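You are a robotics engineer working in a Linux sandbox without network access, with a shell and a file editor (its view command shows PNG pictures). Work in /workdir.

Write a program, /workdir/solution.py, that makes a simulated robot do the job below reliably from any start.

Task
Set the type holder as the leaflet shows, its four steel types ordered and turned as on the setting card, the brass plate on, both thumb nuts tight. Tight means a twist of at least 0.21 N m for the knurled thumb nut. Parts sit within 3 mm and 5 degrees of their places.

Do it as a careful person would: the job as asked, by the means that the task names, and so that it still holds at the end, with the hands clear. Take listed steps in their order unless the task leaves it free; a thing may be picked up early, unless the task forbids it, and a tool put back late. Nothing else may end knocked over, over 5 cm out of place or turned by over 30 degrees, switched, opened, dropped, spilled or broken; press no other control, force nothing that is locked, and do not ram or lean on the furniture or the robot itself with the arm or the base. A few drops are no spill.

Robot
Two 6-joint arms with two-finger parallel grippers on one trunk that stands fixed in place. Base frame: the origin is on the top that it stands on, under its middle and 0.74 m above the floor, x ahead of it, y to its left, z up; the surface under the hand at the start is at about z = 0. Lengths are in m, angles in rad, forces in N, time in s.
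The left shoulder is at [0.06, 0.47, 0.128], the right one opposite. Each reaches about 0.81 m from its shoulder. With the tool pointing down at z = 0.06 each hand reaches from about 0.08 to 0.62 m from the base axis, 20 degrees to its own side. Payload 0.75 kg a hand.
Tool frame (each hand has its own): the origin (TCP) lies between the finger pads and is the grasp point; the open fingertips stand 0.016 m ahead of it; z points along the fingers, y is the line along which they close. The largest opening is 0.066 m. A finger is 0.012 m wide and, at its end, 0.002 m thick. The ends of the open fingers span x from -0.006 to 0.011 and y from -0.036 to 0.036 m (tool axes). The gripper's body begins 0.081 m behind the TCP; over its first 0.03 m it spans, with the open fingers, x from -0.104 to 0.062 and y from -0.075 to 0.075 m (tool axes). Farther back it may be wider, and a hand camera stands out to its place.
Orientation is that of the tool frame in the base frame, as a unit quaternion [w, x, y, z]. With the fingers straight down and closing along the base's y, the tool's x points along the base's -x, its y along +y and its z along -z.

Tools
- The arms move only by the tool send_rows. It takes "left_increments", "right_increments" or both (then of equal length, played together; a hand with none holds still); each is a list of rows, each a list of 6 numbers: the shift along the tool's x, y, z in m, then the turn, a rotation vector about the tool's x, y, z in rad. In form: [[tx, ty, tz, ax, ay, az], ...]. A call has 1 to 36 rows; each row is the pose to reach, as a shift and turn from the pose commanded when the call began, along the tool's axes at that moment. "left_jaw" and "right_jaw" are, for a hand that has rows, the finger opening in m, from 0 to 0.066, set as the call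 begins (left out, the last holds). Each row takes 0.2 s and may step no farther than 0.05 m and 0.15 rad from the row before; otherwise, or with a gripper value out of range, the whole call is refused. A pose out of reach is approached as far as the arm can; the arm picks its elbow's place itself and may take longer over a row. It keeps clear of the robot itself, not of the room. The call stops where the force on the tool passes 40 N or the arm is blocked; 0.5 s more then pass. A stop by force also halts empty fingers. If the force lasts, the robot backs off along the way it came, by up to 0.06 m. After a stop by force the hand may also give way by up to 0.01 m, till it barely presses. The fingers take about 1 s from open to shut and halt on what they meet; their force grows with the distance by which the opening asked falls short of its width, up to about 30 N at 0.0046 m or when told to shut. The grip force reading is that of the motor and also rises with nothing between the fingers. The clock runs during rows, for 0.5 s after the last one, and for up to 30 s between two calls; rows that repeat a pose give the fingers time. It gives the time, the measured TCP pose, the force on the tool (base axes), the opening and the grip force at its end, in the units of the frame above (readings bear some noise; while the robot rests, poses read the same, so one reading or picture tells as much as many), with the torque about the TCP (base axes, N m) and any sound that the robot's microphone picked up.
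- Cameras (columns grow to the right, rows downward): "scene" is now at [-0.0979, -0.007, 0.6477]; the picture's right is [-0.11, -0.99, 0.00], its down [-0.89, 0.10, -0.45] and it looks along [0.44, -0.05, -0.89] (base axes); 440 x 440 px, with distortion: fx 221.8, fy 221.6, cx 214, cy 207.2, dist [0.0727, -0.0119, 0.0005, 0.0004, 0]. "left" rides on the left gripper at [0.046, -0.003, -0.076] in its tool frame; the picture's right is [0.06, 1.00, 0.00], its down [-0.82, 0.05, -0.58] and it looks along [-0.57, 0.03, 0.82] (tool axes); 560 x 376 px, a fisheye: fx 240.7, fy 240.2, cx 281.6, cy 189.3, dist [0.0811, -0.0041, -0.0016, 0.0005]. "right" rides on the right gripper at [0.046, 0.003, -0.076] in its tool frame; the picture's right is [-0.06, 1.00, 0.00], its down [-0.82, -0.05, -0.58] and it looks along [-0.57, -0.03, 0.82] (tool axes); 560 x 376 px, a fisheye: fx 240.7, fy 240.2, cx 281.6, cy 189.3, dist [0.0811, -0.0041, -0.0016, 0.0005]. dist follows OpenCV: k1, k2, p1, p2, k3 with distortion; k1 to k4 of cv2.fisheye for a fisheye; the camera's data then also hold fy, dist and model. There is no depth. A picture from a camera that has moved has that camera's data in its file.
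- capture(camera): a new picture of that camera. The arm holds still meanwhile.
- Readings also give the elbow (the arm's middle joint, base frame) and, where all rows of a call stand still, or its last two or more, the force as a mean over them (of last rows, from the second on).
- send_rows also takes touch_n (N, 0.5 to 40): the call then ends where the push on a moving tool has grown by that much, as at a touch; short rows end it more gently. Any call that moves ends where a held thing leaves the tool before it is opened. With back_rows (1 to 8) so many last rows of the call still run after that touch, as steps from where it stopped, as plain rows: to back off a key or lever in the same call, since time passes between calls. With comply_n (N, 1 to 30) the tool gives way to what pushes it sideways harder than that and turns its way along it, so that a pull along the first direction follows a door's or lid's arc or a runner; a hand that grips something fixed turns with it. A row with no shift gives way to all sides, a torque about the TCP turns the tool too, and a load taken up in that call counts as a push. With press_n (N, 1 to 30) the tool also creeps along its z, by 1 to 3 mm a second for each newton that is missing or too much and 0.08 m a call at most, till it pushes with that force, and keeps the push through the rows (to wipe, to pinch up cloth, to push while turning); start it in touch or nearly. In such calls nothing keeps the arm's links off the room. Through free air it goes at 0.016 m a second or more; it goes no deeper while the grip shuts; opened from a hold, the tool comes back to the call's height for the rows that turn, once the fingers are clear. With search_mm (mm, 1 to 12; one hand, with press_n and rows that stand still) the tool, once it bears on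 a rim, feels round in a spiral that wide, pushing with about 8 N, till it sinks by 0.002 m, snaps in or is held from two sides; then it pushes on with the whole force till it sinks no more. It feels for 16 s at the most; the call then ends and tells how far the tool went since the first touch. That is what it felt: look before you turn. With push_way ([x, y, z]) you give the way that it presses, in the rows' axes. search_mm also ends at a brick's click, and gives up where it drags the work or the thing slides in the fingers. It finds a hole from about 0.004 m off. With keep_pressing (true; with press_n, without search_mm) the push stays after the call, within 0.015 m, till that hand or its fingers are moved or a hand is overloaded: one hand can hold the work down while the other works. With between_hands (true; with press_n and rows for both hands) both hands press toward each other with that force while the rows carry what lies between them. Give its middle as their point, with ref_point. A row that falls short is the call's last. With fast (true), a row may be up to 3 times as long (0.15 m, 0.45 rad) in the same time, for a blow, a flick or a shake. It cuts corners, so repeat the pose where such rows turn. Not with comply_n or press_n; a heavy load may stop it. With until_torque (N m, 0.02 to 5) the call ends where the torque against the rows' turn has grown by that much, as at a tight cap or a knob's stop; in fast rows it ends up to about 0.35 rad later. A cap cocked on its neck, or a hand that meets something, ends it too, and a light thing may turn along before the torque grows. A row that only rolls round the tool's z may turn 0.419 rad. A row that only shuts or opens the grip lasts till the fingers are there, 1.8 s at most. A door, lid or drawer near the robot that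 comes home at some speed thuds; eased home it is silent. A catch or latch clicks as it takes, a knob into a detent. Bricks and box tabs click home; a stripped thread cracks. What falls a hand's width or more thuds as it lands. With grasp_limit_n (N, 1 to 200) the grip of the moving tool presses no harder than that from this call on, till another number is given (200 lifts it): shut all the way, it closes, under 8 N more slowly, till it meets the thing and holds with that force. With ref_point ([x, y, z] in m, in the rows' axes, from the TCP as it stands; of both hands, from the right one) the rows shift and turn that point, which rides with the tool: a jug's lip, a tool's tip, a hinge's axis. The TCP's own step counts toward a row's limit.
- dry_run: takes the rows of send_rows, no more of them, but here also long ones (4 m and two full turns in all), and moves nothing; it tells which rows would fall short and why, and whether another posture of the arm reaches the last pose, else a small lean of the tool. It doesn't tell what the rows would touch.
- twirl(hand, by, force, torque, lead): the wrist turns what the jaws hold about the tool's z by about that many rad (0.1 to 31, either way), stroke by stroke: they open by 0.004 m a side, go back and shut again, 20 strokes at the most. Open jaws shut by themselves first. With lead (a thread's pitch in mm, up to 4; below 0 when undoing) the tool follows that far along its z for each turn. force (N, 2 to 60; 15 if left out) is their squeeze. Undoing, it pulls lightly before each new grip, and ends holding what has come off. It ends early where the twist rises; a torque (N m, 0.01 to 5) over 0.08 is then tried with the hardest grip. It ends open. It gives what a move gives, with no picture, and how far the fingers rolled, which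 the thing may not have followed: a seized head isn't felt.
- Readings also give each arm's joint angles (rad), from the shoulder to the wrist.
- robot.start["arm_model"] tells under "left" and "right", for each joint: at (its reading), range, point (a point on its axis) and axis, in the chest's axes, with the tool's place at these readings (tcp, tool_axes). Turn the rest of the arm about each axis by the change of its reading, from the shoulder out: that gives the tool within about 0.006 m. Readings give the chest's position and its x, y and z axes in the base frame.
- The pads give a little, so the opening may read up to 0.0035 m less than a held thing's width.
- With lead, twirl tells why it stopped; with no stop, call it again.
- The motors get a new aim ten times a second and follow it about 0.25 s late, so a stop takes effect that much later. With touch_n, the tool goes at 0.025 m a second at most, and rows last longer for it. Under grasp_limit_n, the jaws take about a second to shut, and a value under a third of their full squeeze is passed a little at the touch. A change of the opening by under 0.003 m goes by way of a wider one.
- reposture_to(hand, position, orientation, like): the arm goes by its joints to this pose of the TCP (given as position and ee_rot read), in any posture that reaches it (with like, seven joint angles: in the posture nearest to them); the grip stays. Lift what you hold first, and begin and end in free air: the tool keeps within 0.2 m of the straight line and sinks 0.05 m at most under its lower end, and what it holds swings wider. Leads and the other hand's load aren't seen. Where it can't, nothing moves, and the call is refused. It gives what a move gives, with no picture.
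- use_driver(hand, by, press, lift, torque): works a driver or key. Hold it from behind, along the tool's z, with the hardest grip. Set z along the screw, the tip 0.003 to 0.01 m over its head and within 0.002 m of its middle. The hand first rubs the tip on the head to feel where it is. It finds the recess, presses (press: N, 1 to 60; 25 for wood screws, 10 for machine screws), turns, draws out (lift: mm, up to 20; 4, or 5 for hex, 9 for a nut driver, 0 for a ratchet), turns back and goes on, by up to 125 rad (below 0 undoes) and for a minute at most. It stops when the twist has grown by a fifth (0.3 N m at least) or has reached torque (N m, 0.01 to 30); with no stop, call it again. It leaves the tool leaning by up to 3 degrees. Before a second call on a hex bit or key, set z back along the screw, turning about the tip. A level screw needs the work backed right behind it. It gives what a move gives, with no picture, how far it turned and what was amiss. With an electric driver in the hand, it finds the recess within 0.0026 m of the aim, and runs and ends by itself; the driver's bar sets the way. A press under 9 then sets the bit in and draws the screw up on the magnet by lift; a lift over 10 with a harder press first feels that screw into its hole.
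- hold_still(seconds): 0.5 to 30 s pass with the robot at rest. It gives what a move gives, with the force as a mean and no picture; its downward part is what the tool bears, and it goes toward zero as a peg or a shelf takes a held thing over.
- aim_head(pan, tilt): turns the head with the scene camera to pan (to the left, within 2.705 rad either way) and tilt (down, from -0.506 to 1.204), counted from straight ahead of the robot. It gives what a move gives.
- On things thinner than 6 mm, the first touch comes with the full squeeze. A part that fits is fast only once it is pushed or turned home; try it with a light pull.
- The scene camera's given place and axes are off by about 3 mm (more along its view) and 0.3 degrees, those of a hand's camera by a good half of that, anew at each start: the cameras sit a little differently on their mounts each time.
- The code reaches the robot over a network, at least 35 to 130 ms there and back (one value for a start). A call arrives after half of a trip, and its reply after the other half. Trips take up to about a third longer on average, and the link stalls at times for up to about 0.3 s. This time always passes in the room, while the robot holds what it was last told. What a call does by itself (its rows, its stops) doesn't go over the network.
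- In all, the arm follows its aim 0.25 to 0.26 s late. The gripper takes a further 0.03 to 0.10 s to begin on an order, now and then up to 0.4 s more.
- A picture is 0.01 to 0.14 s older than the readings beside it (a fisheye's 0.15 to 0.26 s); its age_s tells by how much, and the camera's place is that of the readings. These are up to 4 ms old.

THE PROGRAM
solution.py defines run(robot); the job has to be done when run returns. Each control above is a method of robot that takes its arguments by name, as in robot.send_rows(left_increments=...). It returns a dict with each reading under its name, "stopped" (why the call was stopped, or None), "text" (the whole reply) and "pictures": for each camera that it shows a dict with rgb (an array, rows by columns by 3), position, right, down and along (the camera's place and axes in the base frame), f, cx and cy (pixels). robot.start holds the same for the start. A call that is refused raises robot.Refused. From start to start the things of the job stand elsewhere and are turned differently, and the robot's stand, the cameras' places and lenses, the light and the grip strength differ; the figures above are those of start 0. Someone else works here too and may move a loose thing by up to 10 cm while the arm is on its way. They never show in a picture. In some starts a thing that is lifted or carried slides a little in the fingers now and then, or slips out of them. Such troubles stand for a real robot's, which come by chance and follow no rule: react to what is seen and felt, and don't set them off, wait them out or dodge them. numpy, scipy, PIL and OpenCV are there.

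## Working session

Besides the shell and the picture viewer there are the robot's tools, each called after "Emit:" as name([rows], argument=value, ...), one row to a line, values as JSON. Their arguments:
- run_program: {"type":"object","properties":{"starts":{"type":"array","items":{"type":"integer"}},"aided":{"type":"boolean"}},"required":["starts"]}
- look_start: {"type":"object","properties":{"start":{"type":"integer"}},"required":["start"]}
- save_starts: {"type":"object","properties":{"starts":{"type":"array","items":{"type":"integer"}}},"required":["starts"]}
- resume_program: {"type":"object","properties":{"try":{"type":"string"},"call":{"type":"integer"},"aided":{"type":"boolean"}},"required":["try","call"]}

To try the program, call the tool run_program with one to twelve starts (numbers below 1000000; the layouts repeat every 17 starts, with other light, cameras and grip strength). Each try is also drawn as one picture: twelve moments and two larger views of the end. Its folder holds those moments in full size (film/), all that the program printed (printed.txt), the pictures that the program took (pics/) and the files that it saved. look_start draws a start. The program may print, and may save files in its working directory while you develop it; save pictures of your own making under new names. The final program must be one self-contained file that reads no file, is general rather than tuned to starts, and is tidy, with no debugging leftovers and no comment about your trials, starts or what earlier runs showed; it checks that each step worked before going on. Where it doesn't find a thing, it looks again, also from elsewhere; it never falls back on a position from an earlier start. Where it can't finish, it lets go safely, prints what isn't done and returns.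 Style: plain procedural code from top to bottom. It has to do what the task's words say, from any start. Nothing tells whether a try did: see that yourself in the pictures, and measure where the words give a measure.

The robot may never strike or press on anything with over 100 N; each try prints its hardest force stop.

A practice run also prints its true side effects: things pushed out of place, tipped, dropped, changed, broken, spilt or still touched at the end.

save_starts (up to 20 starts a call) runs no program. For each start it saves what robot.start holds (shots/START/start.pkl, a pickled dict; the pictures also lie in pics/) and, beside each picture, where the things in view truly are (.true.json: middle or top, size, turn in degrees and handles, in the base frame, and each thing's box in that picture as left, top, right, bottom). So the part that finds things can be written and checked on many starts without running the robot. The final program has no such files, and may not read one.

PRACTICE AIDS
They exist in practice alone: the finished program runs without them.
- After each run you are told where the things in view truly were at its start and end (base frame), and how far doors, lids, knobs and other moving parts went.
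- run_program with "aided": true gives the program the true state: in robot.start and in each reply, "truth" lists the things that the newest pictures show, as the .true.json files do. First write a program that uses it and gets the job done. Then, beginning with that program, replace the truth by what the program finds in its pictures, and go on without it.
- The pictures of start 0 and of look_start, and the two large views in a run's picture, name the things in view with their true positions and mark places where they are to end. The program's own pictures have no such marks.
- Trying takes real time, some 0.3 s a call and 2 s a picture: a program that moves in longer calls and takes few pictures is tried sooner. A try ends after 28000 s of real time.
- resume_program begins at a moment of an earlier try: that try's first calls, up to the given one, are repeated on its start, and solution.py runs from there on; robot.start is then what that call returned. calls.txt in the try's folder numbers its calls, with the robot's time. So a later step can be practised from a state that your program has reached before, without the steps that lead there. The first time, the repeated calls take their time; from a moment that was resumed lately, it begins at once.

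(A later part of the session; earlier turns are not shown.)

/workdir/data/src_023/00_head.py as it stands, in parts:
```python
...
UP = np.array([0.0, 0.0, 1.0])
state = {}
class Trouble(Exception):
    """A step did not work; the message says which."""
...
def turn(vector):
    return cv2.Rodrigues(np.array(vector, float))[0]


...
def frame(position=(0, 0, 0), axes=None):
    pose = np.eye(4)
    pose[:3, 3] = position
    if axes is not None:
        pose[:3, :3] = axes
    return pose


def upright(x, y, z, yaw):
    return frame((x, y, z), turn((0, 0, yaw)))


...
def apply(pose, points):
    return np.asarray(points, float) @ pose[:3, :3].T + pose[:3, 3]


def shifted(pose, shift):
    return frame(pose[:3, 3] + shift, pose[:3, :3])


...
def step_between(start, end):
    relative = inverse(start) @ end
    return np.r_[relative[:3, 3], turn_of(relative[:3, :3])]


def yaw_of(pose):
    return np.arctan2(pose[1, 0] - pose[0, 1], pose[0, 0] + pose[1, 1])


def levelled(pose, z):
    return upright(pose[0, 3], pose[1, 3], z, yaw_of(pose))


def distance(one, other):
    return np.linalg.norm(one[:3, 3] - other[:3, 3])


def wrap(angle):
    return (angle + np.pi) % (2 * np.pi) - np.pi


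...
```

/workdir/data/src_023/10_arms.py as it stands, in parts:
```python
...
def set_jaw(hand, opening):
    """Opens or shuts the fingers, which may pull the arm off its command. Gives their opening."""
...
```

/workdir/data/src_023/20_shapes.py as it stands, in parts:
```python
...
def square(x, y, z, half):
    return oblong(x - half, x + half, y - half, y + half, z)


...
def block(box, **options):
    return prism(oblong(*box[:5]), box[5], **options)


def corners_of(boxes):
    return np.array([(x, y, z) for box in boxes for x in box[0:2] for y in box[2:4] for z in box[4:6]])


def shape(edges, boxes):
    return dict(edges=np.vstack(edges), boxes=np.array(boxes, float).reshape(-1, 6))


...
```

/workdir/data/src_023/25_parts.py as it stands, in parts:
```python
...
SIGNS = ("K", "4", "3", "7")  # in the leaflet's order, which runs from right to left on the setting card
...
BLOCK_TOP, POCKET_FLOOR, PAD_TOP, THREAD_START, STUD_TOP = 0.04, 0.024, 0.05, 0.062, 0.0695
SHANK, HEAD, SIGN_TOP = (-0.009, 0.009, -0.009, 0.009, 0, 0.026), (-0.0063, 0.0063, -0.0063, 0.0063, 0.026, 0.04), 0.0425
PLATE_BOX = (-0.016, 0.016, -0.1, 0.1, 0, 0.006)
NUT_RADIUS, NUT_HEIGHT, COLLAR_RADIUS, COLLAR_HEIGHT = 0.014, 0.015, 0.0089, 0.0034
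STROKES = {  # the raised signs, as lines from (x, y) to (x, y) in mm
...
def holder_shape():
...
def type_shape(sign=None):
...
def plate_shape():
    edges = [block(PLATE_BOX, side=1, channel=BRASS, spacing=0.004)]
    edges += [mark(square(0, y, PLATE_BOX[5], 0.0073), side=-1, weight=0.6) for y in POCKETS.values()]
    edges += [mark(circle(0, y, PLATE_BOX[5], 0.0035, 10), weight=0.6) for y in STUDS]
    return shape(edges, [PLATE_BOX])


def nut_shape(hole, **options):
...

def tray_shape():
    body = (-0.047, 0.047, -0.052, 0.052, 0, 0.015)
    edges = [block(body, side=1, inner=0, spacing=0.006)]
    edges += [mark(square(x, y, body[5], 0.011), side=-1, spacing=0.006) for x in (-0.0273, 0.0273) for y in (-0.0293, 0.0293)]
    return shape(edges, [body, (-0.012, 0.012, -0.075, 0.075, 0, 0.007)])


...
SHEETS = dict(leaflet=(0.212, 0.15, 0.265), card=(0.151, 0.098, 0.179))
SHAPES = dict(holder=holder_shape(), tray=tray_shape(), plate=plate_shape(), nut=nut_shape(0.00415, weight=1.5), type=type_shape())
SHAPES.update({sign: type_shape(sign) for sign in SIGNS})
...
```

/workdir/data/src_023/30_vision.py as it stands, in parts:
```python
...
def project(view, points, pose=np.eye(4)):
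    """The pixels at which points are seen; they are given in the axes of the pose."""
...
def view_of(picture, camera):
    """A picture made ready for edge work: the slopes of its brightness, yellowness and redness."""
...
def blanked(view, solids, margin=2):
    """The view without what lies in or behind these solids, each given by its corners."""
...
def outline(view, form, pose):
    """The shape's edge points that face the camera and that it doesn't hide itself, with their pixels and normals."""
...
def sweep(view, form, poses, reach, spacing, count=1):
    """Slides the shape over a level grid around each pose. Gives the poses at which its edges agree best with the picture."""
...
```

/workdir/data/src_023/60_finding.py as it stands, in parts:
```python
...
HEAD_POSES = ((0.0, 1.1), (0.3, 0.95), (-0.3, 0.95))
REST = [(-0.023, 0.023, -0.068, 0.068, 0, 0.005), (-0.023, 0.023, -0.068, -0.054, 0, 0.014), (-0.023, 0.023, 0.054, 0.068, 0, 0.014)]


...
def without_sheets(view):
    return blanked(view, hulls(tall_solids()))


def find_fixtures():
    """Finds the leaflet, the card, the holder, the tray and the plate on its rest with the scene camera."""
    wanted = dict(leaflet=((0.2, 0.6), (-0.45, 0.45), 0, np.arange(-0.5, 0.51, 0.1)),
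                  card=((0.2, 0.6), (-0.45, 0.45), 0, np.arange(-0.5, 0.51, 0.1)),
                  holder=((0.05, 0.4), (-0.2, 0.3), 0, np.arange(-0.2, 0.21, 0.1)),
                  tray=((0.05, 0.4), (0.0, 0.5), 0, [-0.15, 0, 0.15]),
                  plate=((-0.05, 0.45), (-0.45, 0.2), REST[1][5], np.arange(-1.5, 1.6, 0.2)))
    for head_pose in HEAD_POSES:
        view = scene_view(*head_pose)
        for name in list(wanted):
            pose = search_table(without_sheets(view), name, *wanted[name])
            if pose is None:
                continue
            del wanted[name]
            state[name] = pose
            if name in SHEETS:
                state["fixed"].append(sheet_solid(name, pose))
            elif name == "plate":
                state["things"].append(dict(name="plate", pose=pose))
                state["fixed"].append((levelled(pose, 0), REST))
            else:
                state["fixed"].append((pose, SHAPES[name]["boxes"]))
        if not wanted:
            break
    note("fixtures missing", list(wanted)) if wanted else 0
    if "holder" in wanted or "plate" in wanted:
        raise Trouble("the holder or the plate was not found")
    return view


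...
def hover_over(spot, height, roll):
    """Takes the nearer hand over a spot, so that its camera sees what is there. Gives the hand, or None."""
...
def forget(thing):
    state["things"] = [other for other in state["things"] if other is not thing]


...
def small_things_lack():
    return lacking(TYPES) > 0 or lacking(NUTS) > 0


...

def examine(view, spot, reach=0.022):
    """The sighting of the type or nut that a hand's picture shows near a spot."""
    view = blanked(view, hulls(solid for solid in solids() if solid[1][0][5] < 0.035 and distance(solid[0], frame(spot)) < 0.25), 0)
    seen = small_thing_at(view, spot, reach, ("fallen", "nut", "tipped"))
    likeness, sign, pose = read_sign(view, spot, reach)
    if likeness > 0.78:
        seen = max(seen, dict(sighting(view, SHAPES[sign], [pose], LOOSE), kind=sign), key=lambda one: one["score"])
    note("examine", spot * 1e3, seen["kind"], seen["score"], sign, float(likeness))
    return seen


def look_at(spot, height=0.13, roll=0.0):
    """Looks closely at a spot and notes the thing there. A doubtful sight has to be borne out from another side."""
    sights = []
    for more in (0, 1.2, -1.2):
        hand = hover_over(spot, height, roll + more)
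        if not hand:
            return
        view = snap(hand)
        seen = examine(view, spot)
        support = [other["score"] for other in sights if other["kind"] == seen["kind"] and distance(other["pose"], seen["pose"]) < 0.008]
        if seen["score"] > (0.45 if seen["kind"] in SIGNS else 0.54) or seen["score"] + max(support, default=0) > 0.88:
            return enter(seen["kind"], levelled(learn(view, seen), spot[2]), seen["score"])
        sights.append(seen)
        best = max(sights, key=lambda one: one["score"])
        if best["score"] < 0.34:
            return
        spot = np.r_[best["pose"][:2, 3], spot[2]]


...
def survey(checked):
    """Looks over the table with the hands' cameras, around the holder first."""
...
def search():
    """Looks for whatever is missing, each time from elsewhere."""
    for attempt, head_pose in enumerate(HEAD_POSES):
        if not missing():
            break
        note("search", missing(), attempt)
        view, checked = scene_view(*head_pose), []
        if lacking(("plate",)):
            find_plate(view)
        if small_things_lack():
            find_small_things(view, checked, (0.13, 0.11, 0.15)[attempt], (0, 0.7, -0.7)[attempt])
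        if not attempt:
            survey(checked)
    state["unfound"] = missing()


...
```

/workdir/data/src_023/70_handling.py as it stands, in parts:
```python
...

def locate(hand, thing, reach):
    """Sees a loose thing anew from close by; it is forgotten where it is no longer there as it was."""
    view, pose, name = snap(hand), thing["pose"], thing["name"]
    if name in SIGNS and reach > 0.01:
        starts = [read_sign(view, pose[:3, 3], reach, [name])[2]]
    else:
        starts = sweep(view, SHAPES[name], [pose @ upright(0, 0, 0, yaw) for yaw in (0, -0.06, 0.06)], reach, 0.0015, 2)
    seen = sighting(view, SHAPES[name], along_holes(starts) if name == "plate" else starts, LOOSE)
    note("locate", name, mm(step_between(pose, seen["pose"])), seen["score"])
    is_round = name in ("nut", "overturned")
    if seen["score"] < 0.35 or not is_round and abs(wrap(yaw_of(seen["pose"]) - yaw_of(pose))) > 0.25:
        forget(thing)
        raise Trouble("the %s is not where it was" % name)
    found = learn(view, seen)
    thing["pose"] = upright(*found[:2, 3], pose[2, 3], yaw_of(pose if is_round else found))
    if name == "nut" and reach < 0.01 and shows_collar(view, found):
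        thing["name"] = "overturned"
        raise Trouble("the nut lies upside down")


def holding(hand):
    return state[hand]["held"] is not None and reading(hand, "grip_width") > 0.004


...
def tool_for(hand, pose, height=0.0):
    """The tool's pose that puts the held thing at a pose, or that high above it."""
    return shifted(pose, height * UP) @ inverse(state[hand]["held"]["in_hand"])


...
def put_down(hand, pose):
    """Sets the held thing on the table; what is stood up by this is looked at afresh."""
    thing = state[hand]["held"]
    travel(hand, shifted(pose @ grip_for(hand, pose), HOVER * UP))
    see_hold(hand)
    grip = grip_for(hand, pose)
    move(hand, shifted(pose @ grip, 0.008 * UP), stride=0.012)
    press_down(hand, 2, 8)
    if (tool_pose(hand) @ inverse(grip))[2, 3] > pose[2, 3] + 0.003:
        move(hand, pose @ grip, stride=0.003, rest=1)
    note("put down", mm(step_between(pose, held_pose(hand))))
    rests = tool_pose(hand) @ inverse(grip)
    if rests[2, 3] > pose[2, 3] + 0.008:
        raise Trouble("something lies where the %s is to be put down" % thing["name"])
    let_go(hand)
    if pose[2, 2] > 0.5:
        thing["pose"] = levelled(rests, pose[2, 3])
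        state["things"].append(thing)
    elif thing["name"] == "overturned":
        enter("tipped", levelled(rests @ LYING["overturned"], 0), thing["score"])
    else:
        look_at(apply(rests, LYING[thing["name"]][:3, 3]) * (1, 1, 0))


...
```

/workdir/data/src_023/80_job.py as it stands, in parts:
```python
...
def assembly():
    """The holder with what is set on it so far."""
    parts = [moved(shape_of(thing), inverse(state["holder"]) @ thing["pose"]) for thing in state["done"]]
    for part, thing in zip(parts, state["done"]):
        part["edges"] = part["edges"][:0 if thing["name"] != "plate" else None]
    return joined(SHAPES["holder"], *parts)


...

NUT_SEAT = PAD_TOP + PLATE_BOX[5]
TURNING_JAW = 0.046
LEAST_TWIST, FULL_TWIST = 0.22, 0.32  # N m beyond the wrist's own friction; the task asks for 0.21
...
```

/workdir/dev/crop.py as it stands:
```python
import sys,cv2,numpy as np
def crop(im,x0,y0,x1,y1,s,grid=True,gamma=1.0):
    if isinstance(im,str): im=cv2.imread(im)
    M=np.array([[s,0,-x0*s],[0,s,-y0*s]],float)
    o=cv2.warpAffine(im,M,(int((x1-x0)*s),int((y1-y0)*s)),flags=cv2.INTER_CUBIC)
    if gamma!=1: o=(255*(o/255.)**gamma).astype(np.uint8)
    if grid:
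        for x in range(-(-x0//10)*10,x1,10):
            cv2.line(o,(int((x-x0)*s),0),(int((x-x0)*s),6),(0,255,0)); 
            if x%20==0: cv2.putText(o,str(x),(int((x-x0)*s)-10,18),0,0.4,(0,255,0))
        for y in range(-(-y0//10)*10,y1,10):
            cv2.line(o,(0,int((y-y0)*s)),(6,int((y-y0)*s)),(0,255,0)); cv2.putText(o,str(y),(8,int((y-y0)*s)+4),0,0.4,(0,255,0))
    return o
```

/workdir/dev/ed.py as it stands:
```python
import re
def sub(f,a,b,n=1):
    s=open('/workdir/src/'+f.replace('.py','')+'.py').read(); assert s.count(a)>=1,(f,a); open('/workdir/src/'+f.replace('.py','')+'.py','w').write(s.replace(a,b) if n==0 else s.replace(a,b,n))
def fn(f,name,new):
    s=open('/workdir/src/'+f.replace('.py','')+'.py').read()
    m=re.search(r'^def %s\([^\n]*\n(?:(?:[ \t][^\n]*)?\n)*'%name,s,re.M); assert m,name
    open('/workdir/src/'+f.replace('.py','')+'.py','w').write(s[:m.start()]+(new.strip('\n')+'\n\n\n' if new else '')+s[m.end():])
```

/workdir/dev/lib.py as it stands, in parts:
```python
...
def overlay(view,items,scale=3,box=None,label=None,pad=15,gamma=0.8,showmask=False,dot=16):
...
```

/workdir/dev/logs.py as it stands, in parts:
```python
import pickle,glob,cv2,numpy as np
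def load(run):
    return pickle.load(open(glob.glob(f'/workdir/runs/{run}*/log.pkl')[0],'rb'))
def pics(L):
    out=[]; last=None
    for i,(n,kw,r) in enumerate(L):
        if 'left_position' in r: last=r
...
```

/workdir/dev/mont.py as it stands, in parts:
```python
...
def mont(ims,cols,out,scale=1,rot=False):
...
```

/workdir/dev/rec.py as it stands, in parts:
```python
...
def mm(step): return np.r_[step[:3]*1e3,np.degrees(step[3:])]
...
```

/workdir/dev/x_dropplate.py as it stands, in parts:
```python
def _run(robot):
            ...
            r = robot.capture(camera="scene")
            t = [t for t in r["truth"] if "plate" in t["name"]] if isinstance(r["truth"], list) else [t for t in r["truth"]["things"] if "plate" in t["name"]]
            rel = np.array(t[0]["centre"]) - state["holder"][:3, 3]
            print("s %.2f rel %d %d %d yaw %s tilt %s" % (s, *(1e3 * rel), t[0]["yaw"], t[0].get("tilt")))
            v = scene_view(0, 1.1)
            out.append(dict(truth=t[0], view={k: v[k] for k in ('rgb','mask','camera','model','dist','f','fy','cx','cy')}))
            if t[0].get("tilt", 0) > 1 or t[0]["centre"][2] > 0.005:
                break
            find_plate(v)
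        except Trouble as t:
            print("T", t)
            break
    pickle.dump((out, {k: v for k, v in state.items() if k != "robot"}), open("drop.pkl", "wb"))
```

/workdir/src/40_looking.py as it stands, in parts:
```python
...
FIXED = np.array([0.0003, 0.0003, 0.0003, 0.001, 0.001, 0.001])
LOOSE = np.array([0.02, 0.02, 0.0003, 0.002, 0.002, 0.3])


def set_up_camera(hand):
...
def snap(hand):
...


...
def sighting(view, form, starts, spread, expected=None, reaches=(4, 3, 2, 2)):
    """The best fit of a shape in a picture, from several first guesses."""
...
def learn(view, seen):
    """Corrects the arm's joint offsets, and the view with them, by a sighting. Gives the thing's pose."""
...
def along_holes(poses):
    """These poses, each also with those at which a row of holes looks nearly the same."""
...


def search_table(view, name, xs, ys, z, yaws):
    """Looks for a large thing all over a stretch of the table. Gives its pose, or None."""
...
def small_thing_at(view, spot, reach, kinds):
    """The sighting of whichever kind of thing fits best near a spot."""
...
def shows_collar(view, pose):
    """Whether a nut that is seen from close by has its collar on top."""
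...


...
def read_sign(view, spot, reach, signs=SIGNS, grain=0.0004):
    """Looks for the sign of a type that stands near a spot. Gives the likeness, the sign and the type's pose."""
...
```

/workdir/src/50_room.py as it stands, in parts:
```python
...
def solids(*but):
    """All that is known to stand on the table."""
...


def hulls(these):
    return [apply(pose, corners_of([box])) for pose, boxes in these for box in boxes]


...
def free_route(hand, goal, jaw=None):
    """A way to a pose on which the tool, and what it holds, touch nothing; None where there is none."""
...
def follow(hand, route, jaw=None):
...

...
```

Emit:
run_program(starts=[0,1,2,3,4,5,8,10], aided=true)

```text
start 0: the program ran to its end; ended at 99 s after 75 calls; force stops 0; side effects: none; picture: runs/026_start0/film.png
truly, at the start (base frame, m): steel type middle [0.134, -0.033, 0.021], turned -50.0 degrees; steel type middle [0.126, 0.262, 0.021], turned 37.0 degrees; steel type middle [0.141, 0.088, 0.021], turned 11.0 degrees; steel type middle [0.176, 0.005, 0.021], turned 179.0 degrees; brass retaining plate middle [0.213, -0.29, 0.017], turned -90.0 degrees; knurled thumb nut middle [0.302, -0.286, 0.008], turned 73.0 degrees; knurled thumb nut middle [0.333, -0.058, 0.008], turned -88.0 degrees; setting card middle [0.522, 0.199, 0.089], turned -73.0 degrees; type holder leaflet middle [0.511, -0.22, 0.133], turned -85.0 degrees
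truly, at the end (base frame, m): steel type middle [0.134, -0.033, 0.021], turned -50.0 degrees; steel type middle [0.126, 0.262, 0.021], turned 37.0 degrees; steel type middle [0.141, 0.088, 0.021], turned 11.0 degrees; steel type middle [0.176, 0.005, 0.021], turned 179.0 degrees; brass retaining plate middle [0.162, -0.151, 0.011], turned -76.0 degrees; knurled thumb nut middle [0.302, -0.286, 0.008], turned 73.0 degrees; knurled thumb nut middle [0.333, -0.058, 0.008], turned -88.0 degrees; type holder leaflet middle [0.511, -0.22, 0.133], turned -85.0 degrees
s 0.57 rel -87 -121 11 yaw -76.0 tilt 4

start 1: the program ran to its end; ended at 143 s after 127 calls; force stops 0; side effects: th plate is still touched; picture: runs/026_start1/film.png
truly, at the start (base frame, m): steel type middle [0.153, 0.047, 0.021], turned 79.0 degrees; steel type middle [0.339, 0.211, 0.021], turned 65.0 degrees; steel type middle [0.285, 0.131, 0.021], turned 165.0 degrees; steel type middle [0.335, 0.096, 0.021], turned -69.0 degrees; brass retaining plate middle [0.212, -0.29, 0.017], turned -91.0 degrees; knurled thumb nut middle [0.336, -0.046, 0.008], turned 18.0 degrees; knurled thumb nut middle [0.29, -0.38, 0.008], turned -18.0 degrees; type holder leaflet middle [0.539, -0.273, 0.133], turned -83.0 degrees; setting card middle [0.468, 0.126, 0.089], turned -97.0 degrees
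truly, at the end (base frame, m): steel type middle [0.084, 0.029, 0.009], turned 112.0 degrees; steel type middle [0.339, 0.211, 0.021], turned 65.0 degrees; steel type middle [0.285, 0.131, 0.021], turned 165.0 degrees; steel type middle [0.335, 0.096, 0.021], turned -69.0 degrees; brass retaining plate middle [0.158, -0.05, 0.036], turned -93.0 degrees; knurled thumb nut middle [0.336, -0.046, 0.008], turned 18.0 degrees; knurled thumb nut middle [0.29, -0.38, 0.008], turned -18.0 degrees; setting card middle [0.468, 0.126, 0.089], turned -97.0 degrees; type holder leaflet middle [0.539, -0.273, 0.133], turned -83.0 degrees
s 0.49 rel -93 -133 3 yaw -98.0 tilt 0
s 0.99 rel -94 -24 3 yaw -92.0 tilt 0
T the left arm has no free way

start 2: the program ran to its end; ended at 146 s after 107 calls; force stops 0; side effects: th plate is still touched; picture: runs/026_start2/film.png
truly, at the start (base frame, m): steel type middle [0.157, 0.091, 0.021], turned -68.0 degrees; steel type middle [0.348, 0.159, 0.021], turned -179.0 degrees; steel type middle [0.085, 0.223, 0.021], turned 44.0 degrees; steel type middle [0.274, 0.516, 0.021], turned 60.0 degrees; brass retaining plate middle [0.213, -0.14, 0.017], turned -90.0 degrees; knurled thumb nut middle [0.131, -0.14, 0.008], turned -102.0 degrees; knurled thumb nut middle [0.273, -0.186, 0.008], turned -81.0 degrees; type holder leaflet middle [0.462, -0.129, 0.133], turned -99.0 degrees; setting card middle [0.538, 0.3, 0.089], turned -91.0 degrees
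truly, at the end (base frame, m): steel type middle [0.157, 0.091, 0.021], turned -68.0 degrees; steel type middle [0.348, 0.159, 0.021], turned -179.0 degrees; steel type middle [0.085, 0.223, 0.021], turned 44.0 degrees; brass retaining plate middle [0.089, -0.081, 0.034], turned -135.0 degrees; knurled thumb nut middle [0.131, -0.14, 0.008], turned -102.0 degrees; knurled thumb nut middle [0.273, -0.186, 0.008], turned -81.0 degrees; type holder leaflet middle [0.462, -0.129, 0.133], turned -99.0 degrees
T the left arm has no free way

start 3: the program ran to its end; ended at 91 s after 72 calls; force stops 0; side effects: none; picture: runs/026_start3/film.png
truly, at the start (base frame, m): steel type middle [0.339, 0.423, 0.021], turned -147.0 degrees; steel type middle [0.127, 0.008, 0.021], turned -97.0 degrees; steel type middle [0.345, 0.314, 0.021], turned 132.0 degrees; steel type middle [0.299, 0.225, 0.021], turned -5.0 degrees; brass retaining plate middle [0.163, -0.19, 0.017], turned -90.0 degrees; knurled thumb nut middle [0.37, 0.128, 0.008], turned -130.0 degrees; knurled thumb nut middle [0.085, -0.233, 0.008], turned 109.0 degrees; setting card middle [0.491, 0.354, 0.089], turned -109.0 degrees; type holder leaflet middle [0.46, -0.129, 0.133], turned -86.0 degrees
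truly, at the end (base frame, m): steel type middle [0.339, 0.423, 0.021], turned -147.0 degrees; steel type middle [0.057, -0.013, 0.021], turned 55.0 degrees; steel type middle [0.345, 0.314, 0.021], turned 132.0 degrees; steel type middle [0.299, 0.225, 0.021], turned -5.0 degrees; brass retaining plate middle [0.085, -0.001, 0.003], turned -81.0 degrees; knurled thumb nut middle [0.37, 0.128, 0.008], turned -130.0 degrees; knurled thumb nut middle [0.085, -0.233, 0.008], turned 109.0 degrees; setting card middle [0.491, 0.354, 0.089], turned -109.0 degrees
s 0.71 rel -114 -70 3 yaw -81.0 tilt 180

start 4: the program ran to its end; ended at 123 s after 104 calls; force stops 0; side effects: none; picture: runs/026_start4/film.png
truly, at the start (base frame, m): steel type middle [0.375, 0.341, 0.021], turned -168.0 degrees; steel type middle [0.408, 0.425, 0.021], turned 59.0 degrees; steel type middle [0.219, 0.036, 0.021], turned 43.0 degrees; steel type middle [0.143, 0.196, 0.021], turned 68.0 degrees; brass retaining plate middle [0.263, -0.19, 0.017], turned -90.0 degrees; knurled thumb nut middle [0.385, -0.082, 0.008], turned 67.0 degrees; knurled thumb nut middle [0.339, -0.22, 0.008], turned 41.0 degrees; type holder leaflet middle [0.573, -0.188, 0.133], turned -96.0 degrees; setting card middle [0.571, 0.345, 0.089], turned -77.0 degrees
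truly, at the end (base frame, m): steel type middle [0.375, 0.341, 0.021], turned -168.0 degrees; steel type middle [0.408, 0.425, 0.021], turned 59.0 degrees; steel type middle [0.219, 0.036, 0.021], turned 43.0 degrees; steel type middle [0.143, 0.196, 0.021], turned 68.0 degrees; brass retaining plate middle [0.371, 0.056, 0.003], turned -98.0 degrees; knurled thumb nut middle [0.385, -0.082, 0.008], turned 67.0 degrees; knurled thumb nut middle [0.339, -0.22, 0.008], turned 41.0 degrees; setting card middle [0.571, 0.345, 0.089], turned -77.0 degrees
s 0.49 rel -123 -199 5 yaw -60.0 tilt 1
s 0.96 rel 68 -17 3 yaw -98.0 tilt 180

start 5: the program ran to its end; ended at 105 s after 78 calls; force stops 0; side effects: none; picture: runs/026_start5/film.png
truly, at the start (base frame, m): steel type middle [0.224, -0.028, 0.021], turned 68.0 degrees; steel type middle [0.191, -0.11, 0.021], turned 168.0 degrees; steel type middle [0.228, -0.091, 0.021], turned -114.0 degrees; steel type middle [0.219, 0.087, 0.021], turned -123.0 degrees; brass retaining plate middle [0.063, -0.29, 0.017], turned -90.0 degrees; knurled thumb nut middle [-0.059, -0.275, 0.008], turned 164.0 degrees; knurled thumb nut middle [0.162, -0.368, 0.008], turned 128.0 degrees; type holder leaflet middle [0.387, -0.341, 0.133], turned -97.0 degrees; setting card middle [0.351, 0.145, 0.089], turned -82.0 degrees
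truly, at the end (base frame, m): steel type middle [0.224, -0.028, 0.021], turned 68.0 degrees; steel type middle [0.191, -0.11, 0.021], turned 168.0 degrees; steel type middle [0.228, -0.091, 0.021], turned -114.0 degrees; steel type middle [0.219, 0.087, 0.021], turned -123.0 degrees; brass retaining plate middle [0.027, -0.153, 0.011], turned -59.0 degrees; knurled thumb nut middle [-0.059, -0.275, 0.008], turned 164.0 degrees; knurled thumb nut middle [0.162, -0.368, 0.008], turned 128.0 degrees; type holder leaflet middle [0.387, -0.341, 0.133], turned -97.0 degrees; setting card middle [0.351, 0.145, 0.089], turned -82.0 degrees
s 0.56 rel -74 -130 11 yaw -59.0 tilt 175

start 8: the program ran to its end; ended at 104 s after 78 calls; force stops 0; side effects: none; picture: runs/026_start8/film.png
truly, at the start (base frame, m): steel type middle [0.171, 0.266, 0.021], turned 135.0 degrees; steel type middle [0.216, 0.2, 0.021], turned -110.0 degrees; steel type middle [0.209, -0.045, 0.021], turned 161.0 degrees; steel type middle [0.138, 0.346, 0.009], turned -106.0 degrees; brass retaining plate middle [0.064, -0.24, 0.017], turned -89.0 degrees; knurled thumb nut middle [0.179, 0.15, 0.008], turned 49.0 degrees; knurled thumb nut middle [0.242, -0.158, 0.008], turned 16.0 degrees; type holder leaflet middle [0.43, -0.166, 0.133], turned -92.0 degrees; setting card middle [0.357, 0.254, 0.089], turned -99.0 degrees
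truly, at the end (base frame, m): steel type middle [0.171, 0.266, 0.021], turned 135.0 degrees; steel type middle [0.216, 0.2, 0.021], turned -110.0 degrees; steel type middle [0.209, -0.045, 0.021], turned 161.0 degrees; steel type middle [0.138, 0.346, 0.009], turned -106.0 degrees; brass retaining plate middle [0.086, -0.153, 0.005], turned -38.0 degrees; knurled thumb nut middle [0.179, 0.15, 0.008], turned 49.0 degrees; knurled thumb nut middle [0.242, -0.158, 0.008], turned 16.0 degrees; setting card middle [0.357, 0.254, 0.089], turned -99.0 degrees; type holder leaflet middle [0.43, -0.166, 0.133], turned -92.0 degrees
s 0.44 rel -8 -176 5 yaw -38.0 tilt 6

start 10: the program ran to its end; ended at 88 s after 71 calls; force stops 0; side effects: none; picture: runs/026_start10/film.png
truly, at the start (base frame, m): steel type middle [0.365, 0.126, 0.021], turned -141.0 degrees; steel type middle [0.353, 0.041, 0.021], turned 162.0 degrees; steel type middle [0.038, 0.265, 0.021], turned -13.0 degrees; steel type middle [0.327, 0.236, 0.021], turned -142.0 degrees; brass retaining plate middle [0.213, -0.24, 0.017], turned -90.0 degrees; knurled thumb nut middle [0.361, -0.008, 0.008], turned 132.0 degrees; knurled thumb nut middle [0.277, -0.179, 0.008], turned -153.0 degrees; type holder leaflet middle [0.478, -0.265, 0.133], turned -89.0 degrees; setting card middle [0.59, 0.14, 0.089], turned -86.0 degrees
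truly, at the end (base frame, m): steel type middle [0.365, 0.126, 0.021], turned -141.0 degrees; steel type middle [0.353, 0.041, 0.021], turned 162.0 degrees; steel type middle [0.038, 0.265, 0.021], turned -13.0 degrees; steel type middle [0.327, 0.236, 0.021], turned -142.0 degrees; brass retaining plate middle [0.133, -0.088, 0.003], turned -85.0 degrees; knurled thumb nut middle [0.361, -0.008, 0.008], turned 132.0 degrees; knurled thumb nut middle [0.277, -0.179, 0.008], turned -153.0 degrees; type holder leaflet middle [0.478, -0.265, 0.133], turned -89.0 degrees
s 0.59 rel -123 -106 3 yaw -85.0 tilt 180
```

```bash
cd /workdir && cat > /tmp/e5.py <<'EOF'
exec(open('/workdir/dev/ed.py').read())
sub('25_parts','''def tray_shape():
    body = (-0.047, 0.047, -0.052, 0.052, 0, 0.015)''','''def tray_shape():
    body = (-0.047, 0.047, -0.052, 0.052, 0, TRAY_TOP)''')
sub('25_parts','PLATE_BOX = (-0.016, 0.016, -0.1, 0.1, 0, 0.006)\n','PLATE_BOX, TRAY_TOP = (-0.016, 0.016, -0.1, 0.1, 0, 0.006), 0.0145\n')
sub('40_looking','LOOSE = np.array([0.02, 0.02, 0.0003, 0.002, 0.002, 0.3])\n','''LOOSE = np.array([0.02, 0.02, 0.0003, 0.002, 0.002, 0.3])
ASKEW = np.array([0.02, 0.02, 0.008, 0.1, 0.03, 0.3])
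''')
fn('60_finding','examine','''def examine(view, spot, reach=0.022):
    """The sighting of the type or nut that a hand's picture shows near a spot."""
    low = hulls(solid for solid in solids() if solid[1][0][5] < 0.035 and distance(solid[0], frame(spot)) < 0.25)
    view = blanked(view, [hull for hull in low if hull[:, 2].max() > spot[2] + 0.002], 0)
    seen = small_thing_at(view, spot, reach, ("fallen", "nut", "tipped"))
    unset = [sign for sign in SIGNS if all(thing["name"] != sign for thing in state["done"])]
    likeness, sign, pose = read_sign(view, spot, reach, unset) if unset else (0, None, None)
    if likeness > 0.78:
        seen = max(seen, dict(sighting(view, SHAPES[sign], [pose], LOOSE), kind=sign), key=lambda one: one["score"])
    note("examine", spot * 1e3, seen["kind"], seen["score"], sign, float(likeness))
    return seen
''')
fn('60_finding','find_plate','''def search_tops():
    """Looks for what may have come to lie on the tray, on the holder or on the plate's rest."""
    covered = any(thing["name"] == "plate" for thing in state["done"])
    middle, end = (POCKET_FLOOR + SIGN_TOP, NUT_SEAT) if covered else (BLOCK_TOP, PAD_TOP)
    tops = [apply(state["tray"], square(0, 0, TRAY_TOP, 0.025))] if "tray" in state else []
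    tops += [apply(state["holder"], [(0, side * 0.018, middle), (0, side * 0.05, middle), (0, side * 0.08, end)]) for side in (1, -1)]
    tops += [apply(levelled(state["plate"], 0), [(0, y, REST[0][5]) for y in (-0.035, 0, 0.035)])] * covered
    for spots in tops:
        hand = small_things_lack() and hover_over(spots.mean(0), 0.14, 0.0)
        if hand:
            view = snap(hand)
            for seen, spot in sorted(((examine(view, spot), spot) for spot in spots), key=lambda one: -one[0]["score"])[:2]:
                if seen["score"] > 0.4 and small_things_lack():
                    look_at(np.r_[seen["pose"][:2, 3], spot[2]])


def find_plate(view):
    """Looks for a plate that has left its place. One of its ends may lie on something."""
    pose = search_table(without_sheets(view), "plate", (-0.05, 0.5), (-0.5, 0.4), 0.005, np.arange(-1.5, 1.6, 0.2))
    if pose is not None:
        state["things"].append(dict(name="plate", pose=pose, askew=True))
''')
sub('60_finding','''        if not attempt:
            survey(checked)
''','''        if not attempt:
            survey(checked)
            search_tops()
''')
sub('80_job','''NUT_SEAT = PAD_TOP + PLATE_BOX[5]
''','')
sub('25_parts','NUT_RADIUS, NUT_HEIGHT,','NUT_SEAT = PAD_TOP + PLATE_BOX[5]\nNUT_RADIUS, NUT_HEIGHT,')
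EOF
python3 /tmp/e5.py; for s in 0 1 3 4 5 8 10; do cp runs/026_start$s/drop.pkl data/dropplate$s.pkl; done
cat > /tmp/d2.py <<'EOF'
exec(open('/workdir/dev/lib.py').read())
import pickle
def note(*a): pass
def full(v):
    w=view_of(v,v['camera']); w['mask']=v['mask']; return w
for s in range(6):
    out,st=pickle.load(open(f'/workdir/data/drop{s}.pkl','rb')); state.clear(); state.update(st)
    state['things']=[t for t in state['things'] if t['name']=='plate']
    groups=[apply(state["tray"], square(0, 0, TRAY_TOP, 0.025))]+[apply(state["holder"], [(0, side * 0.018, 0.04), (0, side * 0.05, 0.04), (0, side * 0.08, 0.05)]) for side in (1, -1)]
    for o,spots in zip(out,groups):
        v=full(o['view'])
        print(s,o['at'],*['%s %.2f (%d %d) |'%(e['kind'],e['score'],*(e['pose'][:2,3]*1e3)) for e in (examine(v,sp) for sp in spots)])
EOF
time python3 /tmp/d2.py
```

```text
0 tray nut 0.82 (226 180) | nut 0.37 (281 190) | nut 0.73 (267 239) | tipped 0.68 (225 270) |
0 holder tipped 0.85 (238 -3) | tipped 0.85 (238 43) | tipped 0.81 (238 39) |
0 holder tipped 0.53 (228 -64) | tipped 0.50 (228 -68) | tipped 0.83 (247 -123) |
1 tray nut 0.29 (223 188) | 7 0.73 (266 183) | tipped 0.62 (273 271) | nut 0.69 (234 233) |
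1 holder fallen 0.55 (237 0) | tipped 0.55 (233 39) | tipped 0.48 (238 57) |
1 holder fallen 0.49 (251 -42) | fallen 0.46 (237 -91) | tipped 0.78 (256 -119) |
2 tray fallen 0.44 (207 342) | 4 0.76 (266 332) | tipped 0.52 (267 392) | tipped 0.44 (210 408) |
2 holder tipped 0.79 (235 155) | tipped 0.83 (235 189) | tipped 0.79 (235 185) |
2 holder tipped 0.58 (247 98) | fallen 0.64 (232 83) | 3 0.69 (262 33) |
3 tray 4 0.77 (195 309) | fallen 0.45 (210 296) | tipped 0.61 (227 367) | K 0.71 (177 368) |
3 holder tipped 0.65 (181 69) | fallen 0.50 (184 98) | tipped 0.74 (202 160) |
3 holder tipped 0.57 (187 61) | tipped 0.55 (187 41) | tipped 0.79 (192 -22) |
4 tray fallen 0.33 (271 300) | nut 0.59 (304 314) | 7 0.59 (313 363) | fallen 0.37 (259 371) |
4 holder tipped 0.83 (287 100) | tipped 0.80 (287 133) | tipped 0.79 (287 134) |
4 holder tipped 0.82 (291 68) | tipped 0.87 (291 1) | tipped 0.81 (291 1) |
5 tray tipped 0.52 (72 200) | tipped 0.51 (121 211) | tipped 0.54 (111 273) | 4 0.64 (98 255) |
5 holder tipped 0.71 (83 -13) | tipped 0.70 (83 8) | tipped 0.71 (105 71) |
5 holder fallen 0.55 (97 -24) | nut 0.45 (99 -62) | tipped 0.75 (103 -119) |
real	0m43.366s
user	0m43.005s
sys	0m0.375s
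```

```bash
cd /workdir && cat > /tmp/d3.py <<'EOF'
exec(open('/workdir/dev/lib.py').read())
import pickle
def note(*a): pass
def full(v):
    w=view_of(v,v['camera']); w['mask']=v['mask']; return w
def without_edges(view, form, pose, r):
    mask=view['mask'].copy()
    edges=outline(view,form,pose)[0]
    ends=project(view, edges[:,None,:3]+np.array([-0.003,0.003])[:,None]*edges[:,None,3:6], pose)
    cv2.polylines(mask, np.round(ends).astype(np.int32), False, 0, r)
    return dict(view,mask=mask)
ims=[]
for s in range(6):
    out,st=pickle.load(open(f'/workdir/data/drop{s}.pkl','rb')); state.clear(); state.update(st)
    state['things']=[t for t in state['things'] if t['name']=='plate']
    groups=[apply(state["tray"], square(0, 0, TRAY_TOP, 0.025))]+[apply(state["holder"], [(0, side * 0.018, 0.04), (0, side * 0.05, 0.04), (0, side * 0.08, 0.05)]) for side in (1, -1)]
    for o,spots in zip(out,groups):
        v=full(o['view']); n=o['at']
        f=sighting(v,SHAPES[n],[state[n]]+sweep(v,SHAPES[n],[state[n]],0.012,0.0015),LOOSE)
        w=without_edges(v,SHAPES[n],f['pose'],4)
        res=[[small_thing_at(w,sp,0.022,(k,)) for sp in spots] for k in ('fallen','nut','tipped')]
        best=[max(r,key=lambda e:e['score']) for r in res]
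        print(s,n,'%.2f'%f['score'],*['%s %.2f (%d %d) |'%(e['kind'],e['score'],*(e['pose'][:2,3]*1e3)) for e in best])
        if s in (2,4,5): ims.append(overlay(w,[(SHAPES['fallen'],best[0]['pose'])],2.5,75,'%d %.2f'%(s,best[0]['score']),showmask=True))
mont(ims,3,'/workdir/v/a.png')
EOF
time python3 /tmp/d3.py
```

```text
0 tray 0.74 fallen 0.36 (274 243) | nut 0.71 (226 180) | tipped 0.47 (228 185) |
0 holder 0.69 fallen 0.33 (260 61) | nut 0.28 (242 64) | tipped 0.29 (246 49) |
0 holder 0.74 fallen 0.39 (228 -121) | nut 0.31 (237 -117) | tipped 0.45 (248 -119) |
1 tray 0.83 fallen 0.39 (264 184) | nut 0.68 (234 233) | tipped 0.50 (248 178) |
1 holder 0.74 fallen 0.35 (249 73) | nut 0.30 (252 66) | tipped 0.32 (241 58) |
1 holder 0.72 fallen 0.40 (249 -53) | nut 0.31 (251 -120) | tipped 0.37 (249 -116) |
2 tray 0.80 fallen 0.50 (275 325) | nut 0.43 (269 325) | tipped 0.59 (267 333) |
2 holder 0.72 fallen 0.34 (246 144) | nut 0.48 (251 148) | tipped 0.39 (235 211) |
2 holder 0.73 fallen 0.27 (247 124) | nut 0.40 (261 33) | tipped 0.50 (264 36) |
3 tray 0.84 fallen 0.42 (193 370) | nut 0.45 (197 310) | tipped 0.57 (189 360) |
3 holder 0.78 fallen 0.33 (213 102) | nut 0.41 (190 161) | tipped 0.31 (194 152) |
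3 holder 0.77 fallen 0.36 (197 43) | nut 0.36 (190 -22) | tipped 0.39 (212 9) |
4 tray 0.77 fallen 0.32 (310 322) | nut 0.59 (304 314) | tipped 0.40 (310 368) |
4 holder 0.70 fallen 0.20 (302 69) | nut 0.23 (291 155) | tipped 0.32 (296 80) |
4 holder 0.70 fallen 0.65 (290 44) | nut 0.35 (282 39) | tipped 0.63 (294 40) |
5 tray 0.81 fallen 0.51 (86 262) | nut 0.44 (95 256) | tipped 0.59 (80 251) |
5 holder 0.74 fallen 0.40 (109 49) | nut 0.33 (95 74) | tipped 0.47 (102 38) |
5 holder 0.73 fallen 0.70 (108 -64) | nut 0.44 (116 -65) | tipped 0.47 (111 -62) |
real	0m30.090s
user	0m30.106s
sys	0m0.172s
```

View /workdir/v/a.png

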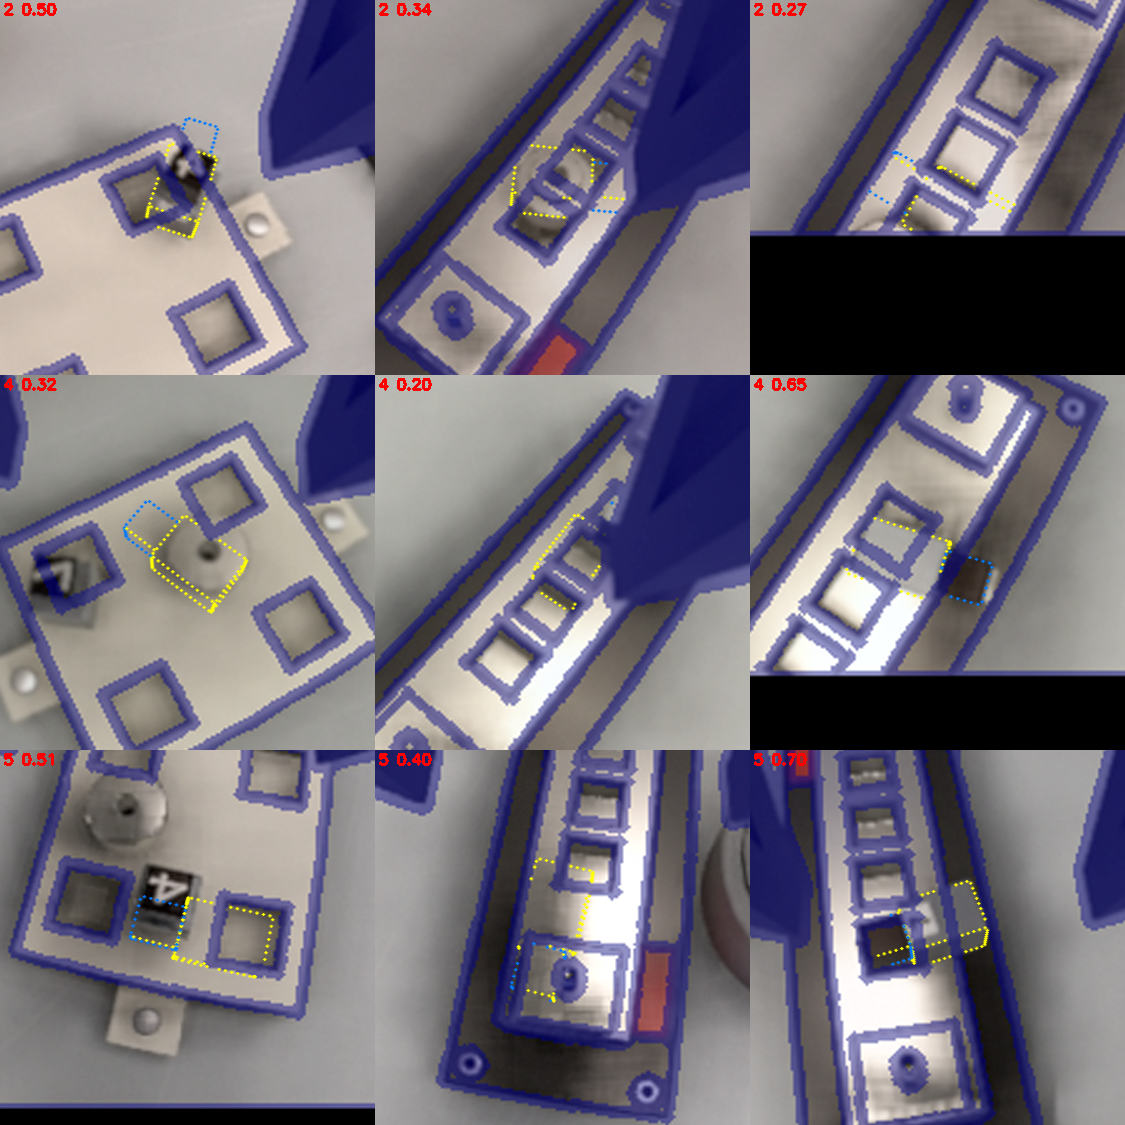

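```bash
cd /workdir && cat > /tmp/e6.py <<'EOF'
exec(open('/workdir/dev/ed.py').read())
sub('60_finding','''REST = [(-0.023, 0.023, -0.068, 0.068, 0, 0.005), (-0.023, 0.023, -0.068, -0.054, 0, 0.014), (-0.023, 0.023, 0.054, 0.068, 0, 0.014)]
''','')
sub('25_parts','NUT_SEAT = PAD_TOP','''REST = [(-0.023, 0.023, -0.068, 0.068, 0, 0.005), (-0.023, 0.023, -0.068, -0.054, 0, 0.014), (-0.023, 0.023, 0.054, 0.068, 0, 0.014)]
NUT_SEAT = PAD_TOP''')
sub('25_parts','SHAPES = dict(holder=holder_shape(), tray=tray_shape(), plate=plate_shape(), nut=nut_shape(0.00415, weight=1.5), type=type_shape())',
'''SHAPES = dict(holder=holder_shape(), tray=tray_shape(), rest=shape([block(box) for box in REST], REST),
              plate=plate_shape(), nut=nut_shape(0.00415, weight=1.5), type=type_shape())''')
sub('60_finding','''                state["fixed"].append((levelled(pose, 0), REST))
''','''                state["rest"] = levelled(pose, 0)
                state["fixed"].append((state["rest"], REST))
''')
# assembly moves up to the room section
s=open('/workdir/src/80_job.py').read(); import re
m=re.search(r'^def assembly\(.*?\n\n\n',s,re.M|re.S); body=m[0]
open('/workdir/src/80_job.py','w').write(s.replace(body,''))
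sub('50_room','def hulls(these):',body+'def hulls(these):')
fn('60_finding','examine','''def without_edges(view, name):
    """The view without a fixture's edges, which would pass for those of a part that lies on it."""
    form, mask = assembly() if name == "holder" else SHAPES[name], view["mask"].copy()
    pose = sighting(view, form, [state[name]] + sweep(view, form, [state[name]], 0.012, 0.0015), LOOSE)["pose"]
    edges = outline(view, form, pose)[0][:, None]
    ends = project(view, edges[..., :3] + [[-0.003], [0.003]] * edges[..., 3:6], pose)
    return dict(view, mask=cv2.polylines(mask, np.round(ends).astype(np.int32), False, 0, 4))


def examine(view, spot, fixture=None, reach=0.022):
    """The sighting of the type or nut that a hand's picture shows near a spot, on the table or on a fixture."""
    low = hulls(solid for solid in solids() if solid[1][0][5] < 0.035 and distance(solid[0], frame(spot)) < 0.25)
    clear = blanked(view, [hull for hull in low if hull[:, 2].max() > spot[2] + 0.002], 0)
    if fixture:
        seen = small_thing_at(without_edges(clear, fixture), spot, reach, ("fallen", "nut"))
    else:
        seen = small_thing_at(clear, spot, reach, ("fallen", "nut", "tipped"))
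    unset = [sign for sign in SIGNS if all(thing["name"] != sign for thing in state["done"])]
    likeness, sign, pose = read_sign(clear, spot, reach, unset) if unset else (0, None, None)
    if likeness > 0.78:
        seen = max(seen, dict(sighting(clear, SHAPES[sign], [pose], LOOSE), kind=sign), key=lambda one: one["score"])
    note("examine", spot * 1e3, seen["kind"], seen["score"], sign, float(likeness))
    return seen
''')
sub('60_finding','def look_at(spot, height=0.13, roll=0.0):','def look_at(spot, height=0.13, roll=0.0, fixture=None):')
sub('60_finding','        seen = examine(view, spot)\n','        seen = examine(view, spot, fixture)\n')
fn('60_finding','search_tops','''def search_tops():
    """Looks for what may have come to lie on the tray, on the holder or on the plate's rest."""
    covered = any(thing["name"] == "plate" for thing in state["done"])
    middle, end = (POCKET_FLOOR + SIGN_TOP, NUT_SEAT) if covered else (BLOCK_TOP, PAD_TOP)
    tops = [("tray", square(0, 0, TRAY_TOP, 0.025))] * ("tray" in state)
    tops += [("holder", [(0, side * 0.018, middle), (0, side * 0.05, middle), (0, side * 0.08, end)]) for side in (1, -1)]
    tops += [("rest", [(0, y, REST[0][5]) for y in (-0.035, 0, 0.035)])] * covered
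    for fixture, spots in tops:
        spots = apply(state[fixture], spots)
        hand = small_things_lack() and hover_over(spots.mean(0), 0.14, 0.0)
        if hand:
            view = snap(hand)
            for seen, spot in sorted(((examine(view, spot, fixture), spot) for spot in spots), key=lambda one: -one[0]["score"])[:2]:
                if seen["score"] > 0.42 and small_things_lack():
                    look_at(np.r_[seen["pose"][:2, 3], spot[2]], fixture=fixture)
''')
fn('70_handling','locate','''def locate(hand, thing, reach):
    """Sees a loose thing anew from close by; it is forgotten where it is no longer there as it was."""
    view, pose, name, askew = snap(hand), thing["pose"], thing["name"], thing.get("askew", False)
    if name in SIGNS and reach > 0.01:
        starts = [read_sign(view, pose[:3, 3], reach, [name])[2]]
    else:
        turns = [(tilt, 0, yaw) for yaw in (0, -0.06, 0.06) for tilt in ((0, -0.08, 0.08) if askew else (0,))]
        starts = sweep(view, SHAPES[name], [pose @ frame(axes=turn(vector)) for vector in turns], reach, 0.0015, 2)
    seen = sighting(view, SHAPES[name], along_holes(starts) if name == "plate" else starts, ASKEW if askew else LOOSE)
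    note("locate", name, mm(step_between(pose, seen["pose"])), seen["score"])
    is_round = name in ("nut", "overturned")
    if seen["score"] < 0.35 or not is_round and abs(wrap(yaw_of(seen["pose"]) - yaw_of(pose))) > 0.25:
        forget(thing)
        raise Trouble("the %s is not where it was" % name)
    found = learn(view, seen)
    if askew:
        thing["pose"] = shifted(found, max(0, -apply(found, corners_of([PLATE_BOX]))[:, 2].min()) * UP)
    else:
        thing["pose"] = upright(*found[:2, 3], pose[2, 3], yaw_of(pose if is_round else found))
    if name == "nut" and reach < 0.01 and shows_collar(view, found):
        thing["name"] = "overturned"
        raise Trouble("the nut lies upside down")
''')
sub('70_handling','''        thing["pose"] = levelled(rests, pose[2, 3])
''','''        thing.update(pose=levelled(rests, pose[2, 3]), askew=False)
''')
EOF
python3 /tmp/e6.py && grep -n 'state\["plate"\]' src/*.py; cat > dev/x_force.py <<'EOF'

_fit_in = fit_in
def fit_in(hand, seat, depth):
    """Practice only: lets each part fall once over a fixture."""
    thing = state[hand]["held"]
    if "rng" not in state:
        state.update(rng=np.random.default_rng(int(1e6 * abs(state["robot"].start["left_position"][0]))), dropped=set())
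    rng, key = state["rng"], (thing["name"], thing.get("stud"))
    if key not in state["dropped"] and (thing["name"] in ("plate", "nut") or rng.random() < 0.6):
        state["dropped"].add(key)
        for _ in range(8):
            if thing["name"] == "plate":
                s = rng.uniform(0.15, 0.8)
                at = s * seat[:3, 3] + (1 - s) * state["rest"][:3, 3] + (rng.uniform(-0.015, 0.015), 0, 0)
            else:
                name = rng.choice(["holder", "tray" if hand == "left" else "rest" if thing["name"] == "nut" else "holder"])
                half = dict(holder=(0.02, 0.09), tray=(0.04, 0.045), rest=(0.015, 0.05))[name]
                at = apply(state[name], (*(rng.uniform(-1, 1, 2) * half), 0))
            goal = tool_for(hand, frame(at, seat[:3, :3]))
            goal[2, 3] = 0.14
            route = free_route(hand, goal)
            if route:
                follow(hand, route)
                set_jaw(hand, 0.05)
                state[hand]["held"] = None
                note("FORCED drop", thing["name"], name if thing["name"] != "plate" else s, at * 1e3)
                raise Trouble("forced drop")
    _fit_in(hand, seat, depth)

def tighten(nut):
    pass
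EOF
./build.sh dev dev/x_force.py
```

```text
(no output)
```

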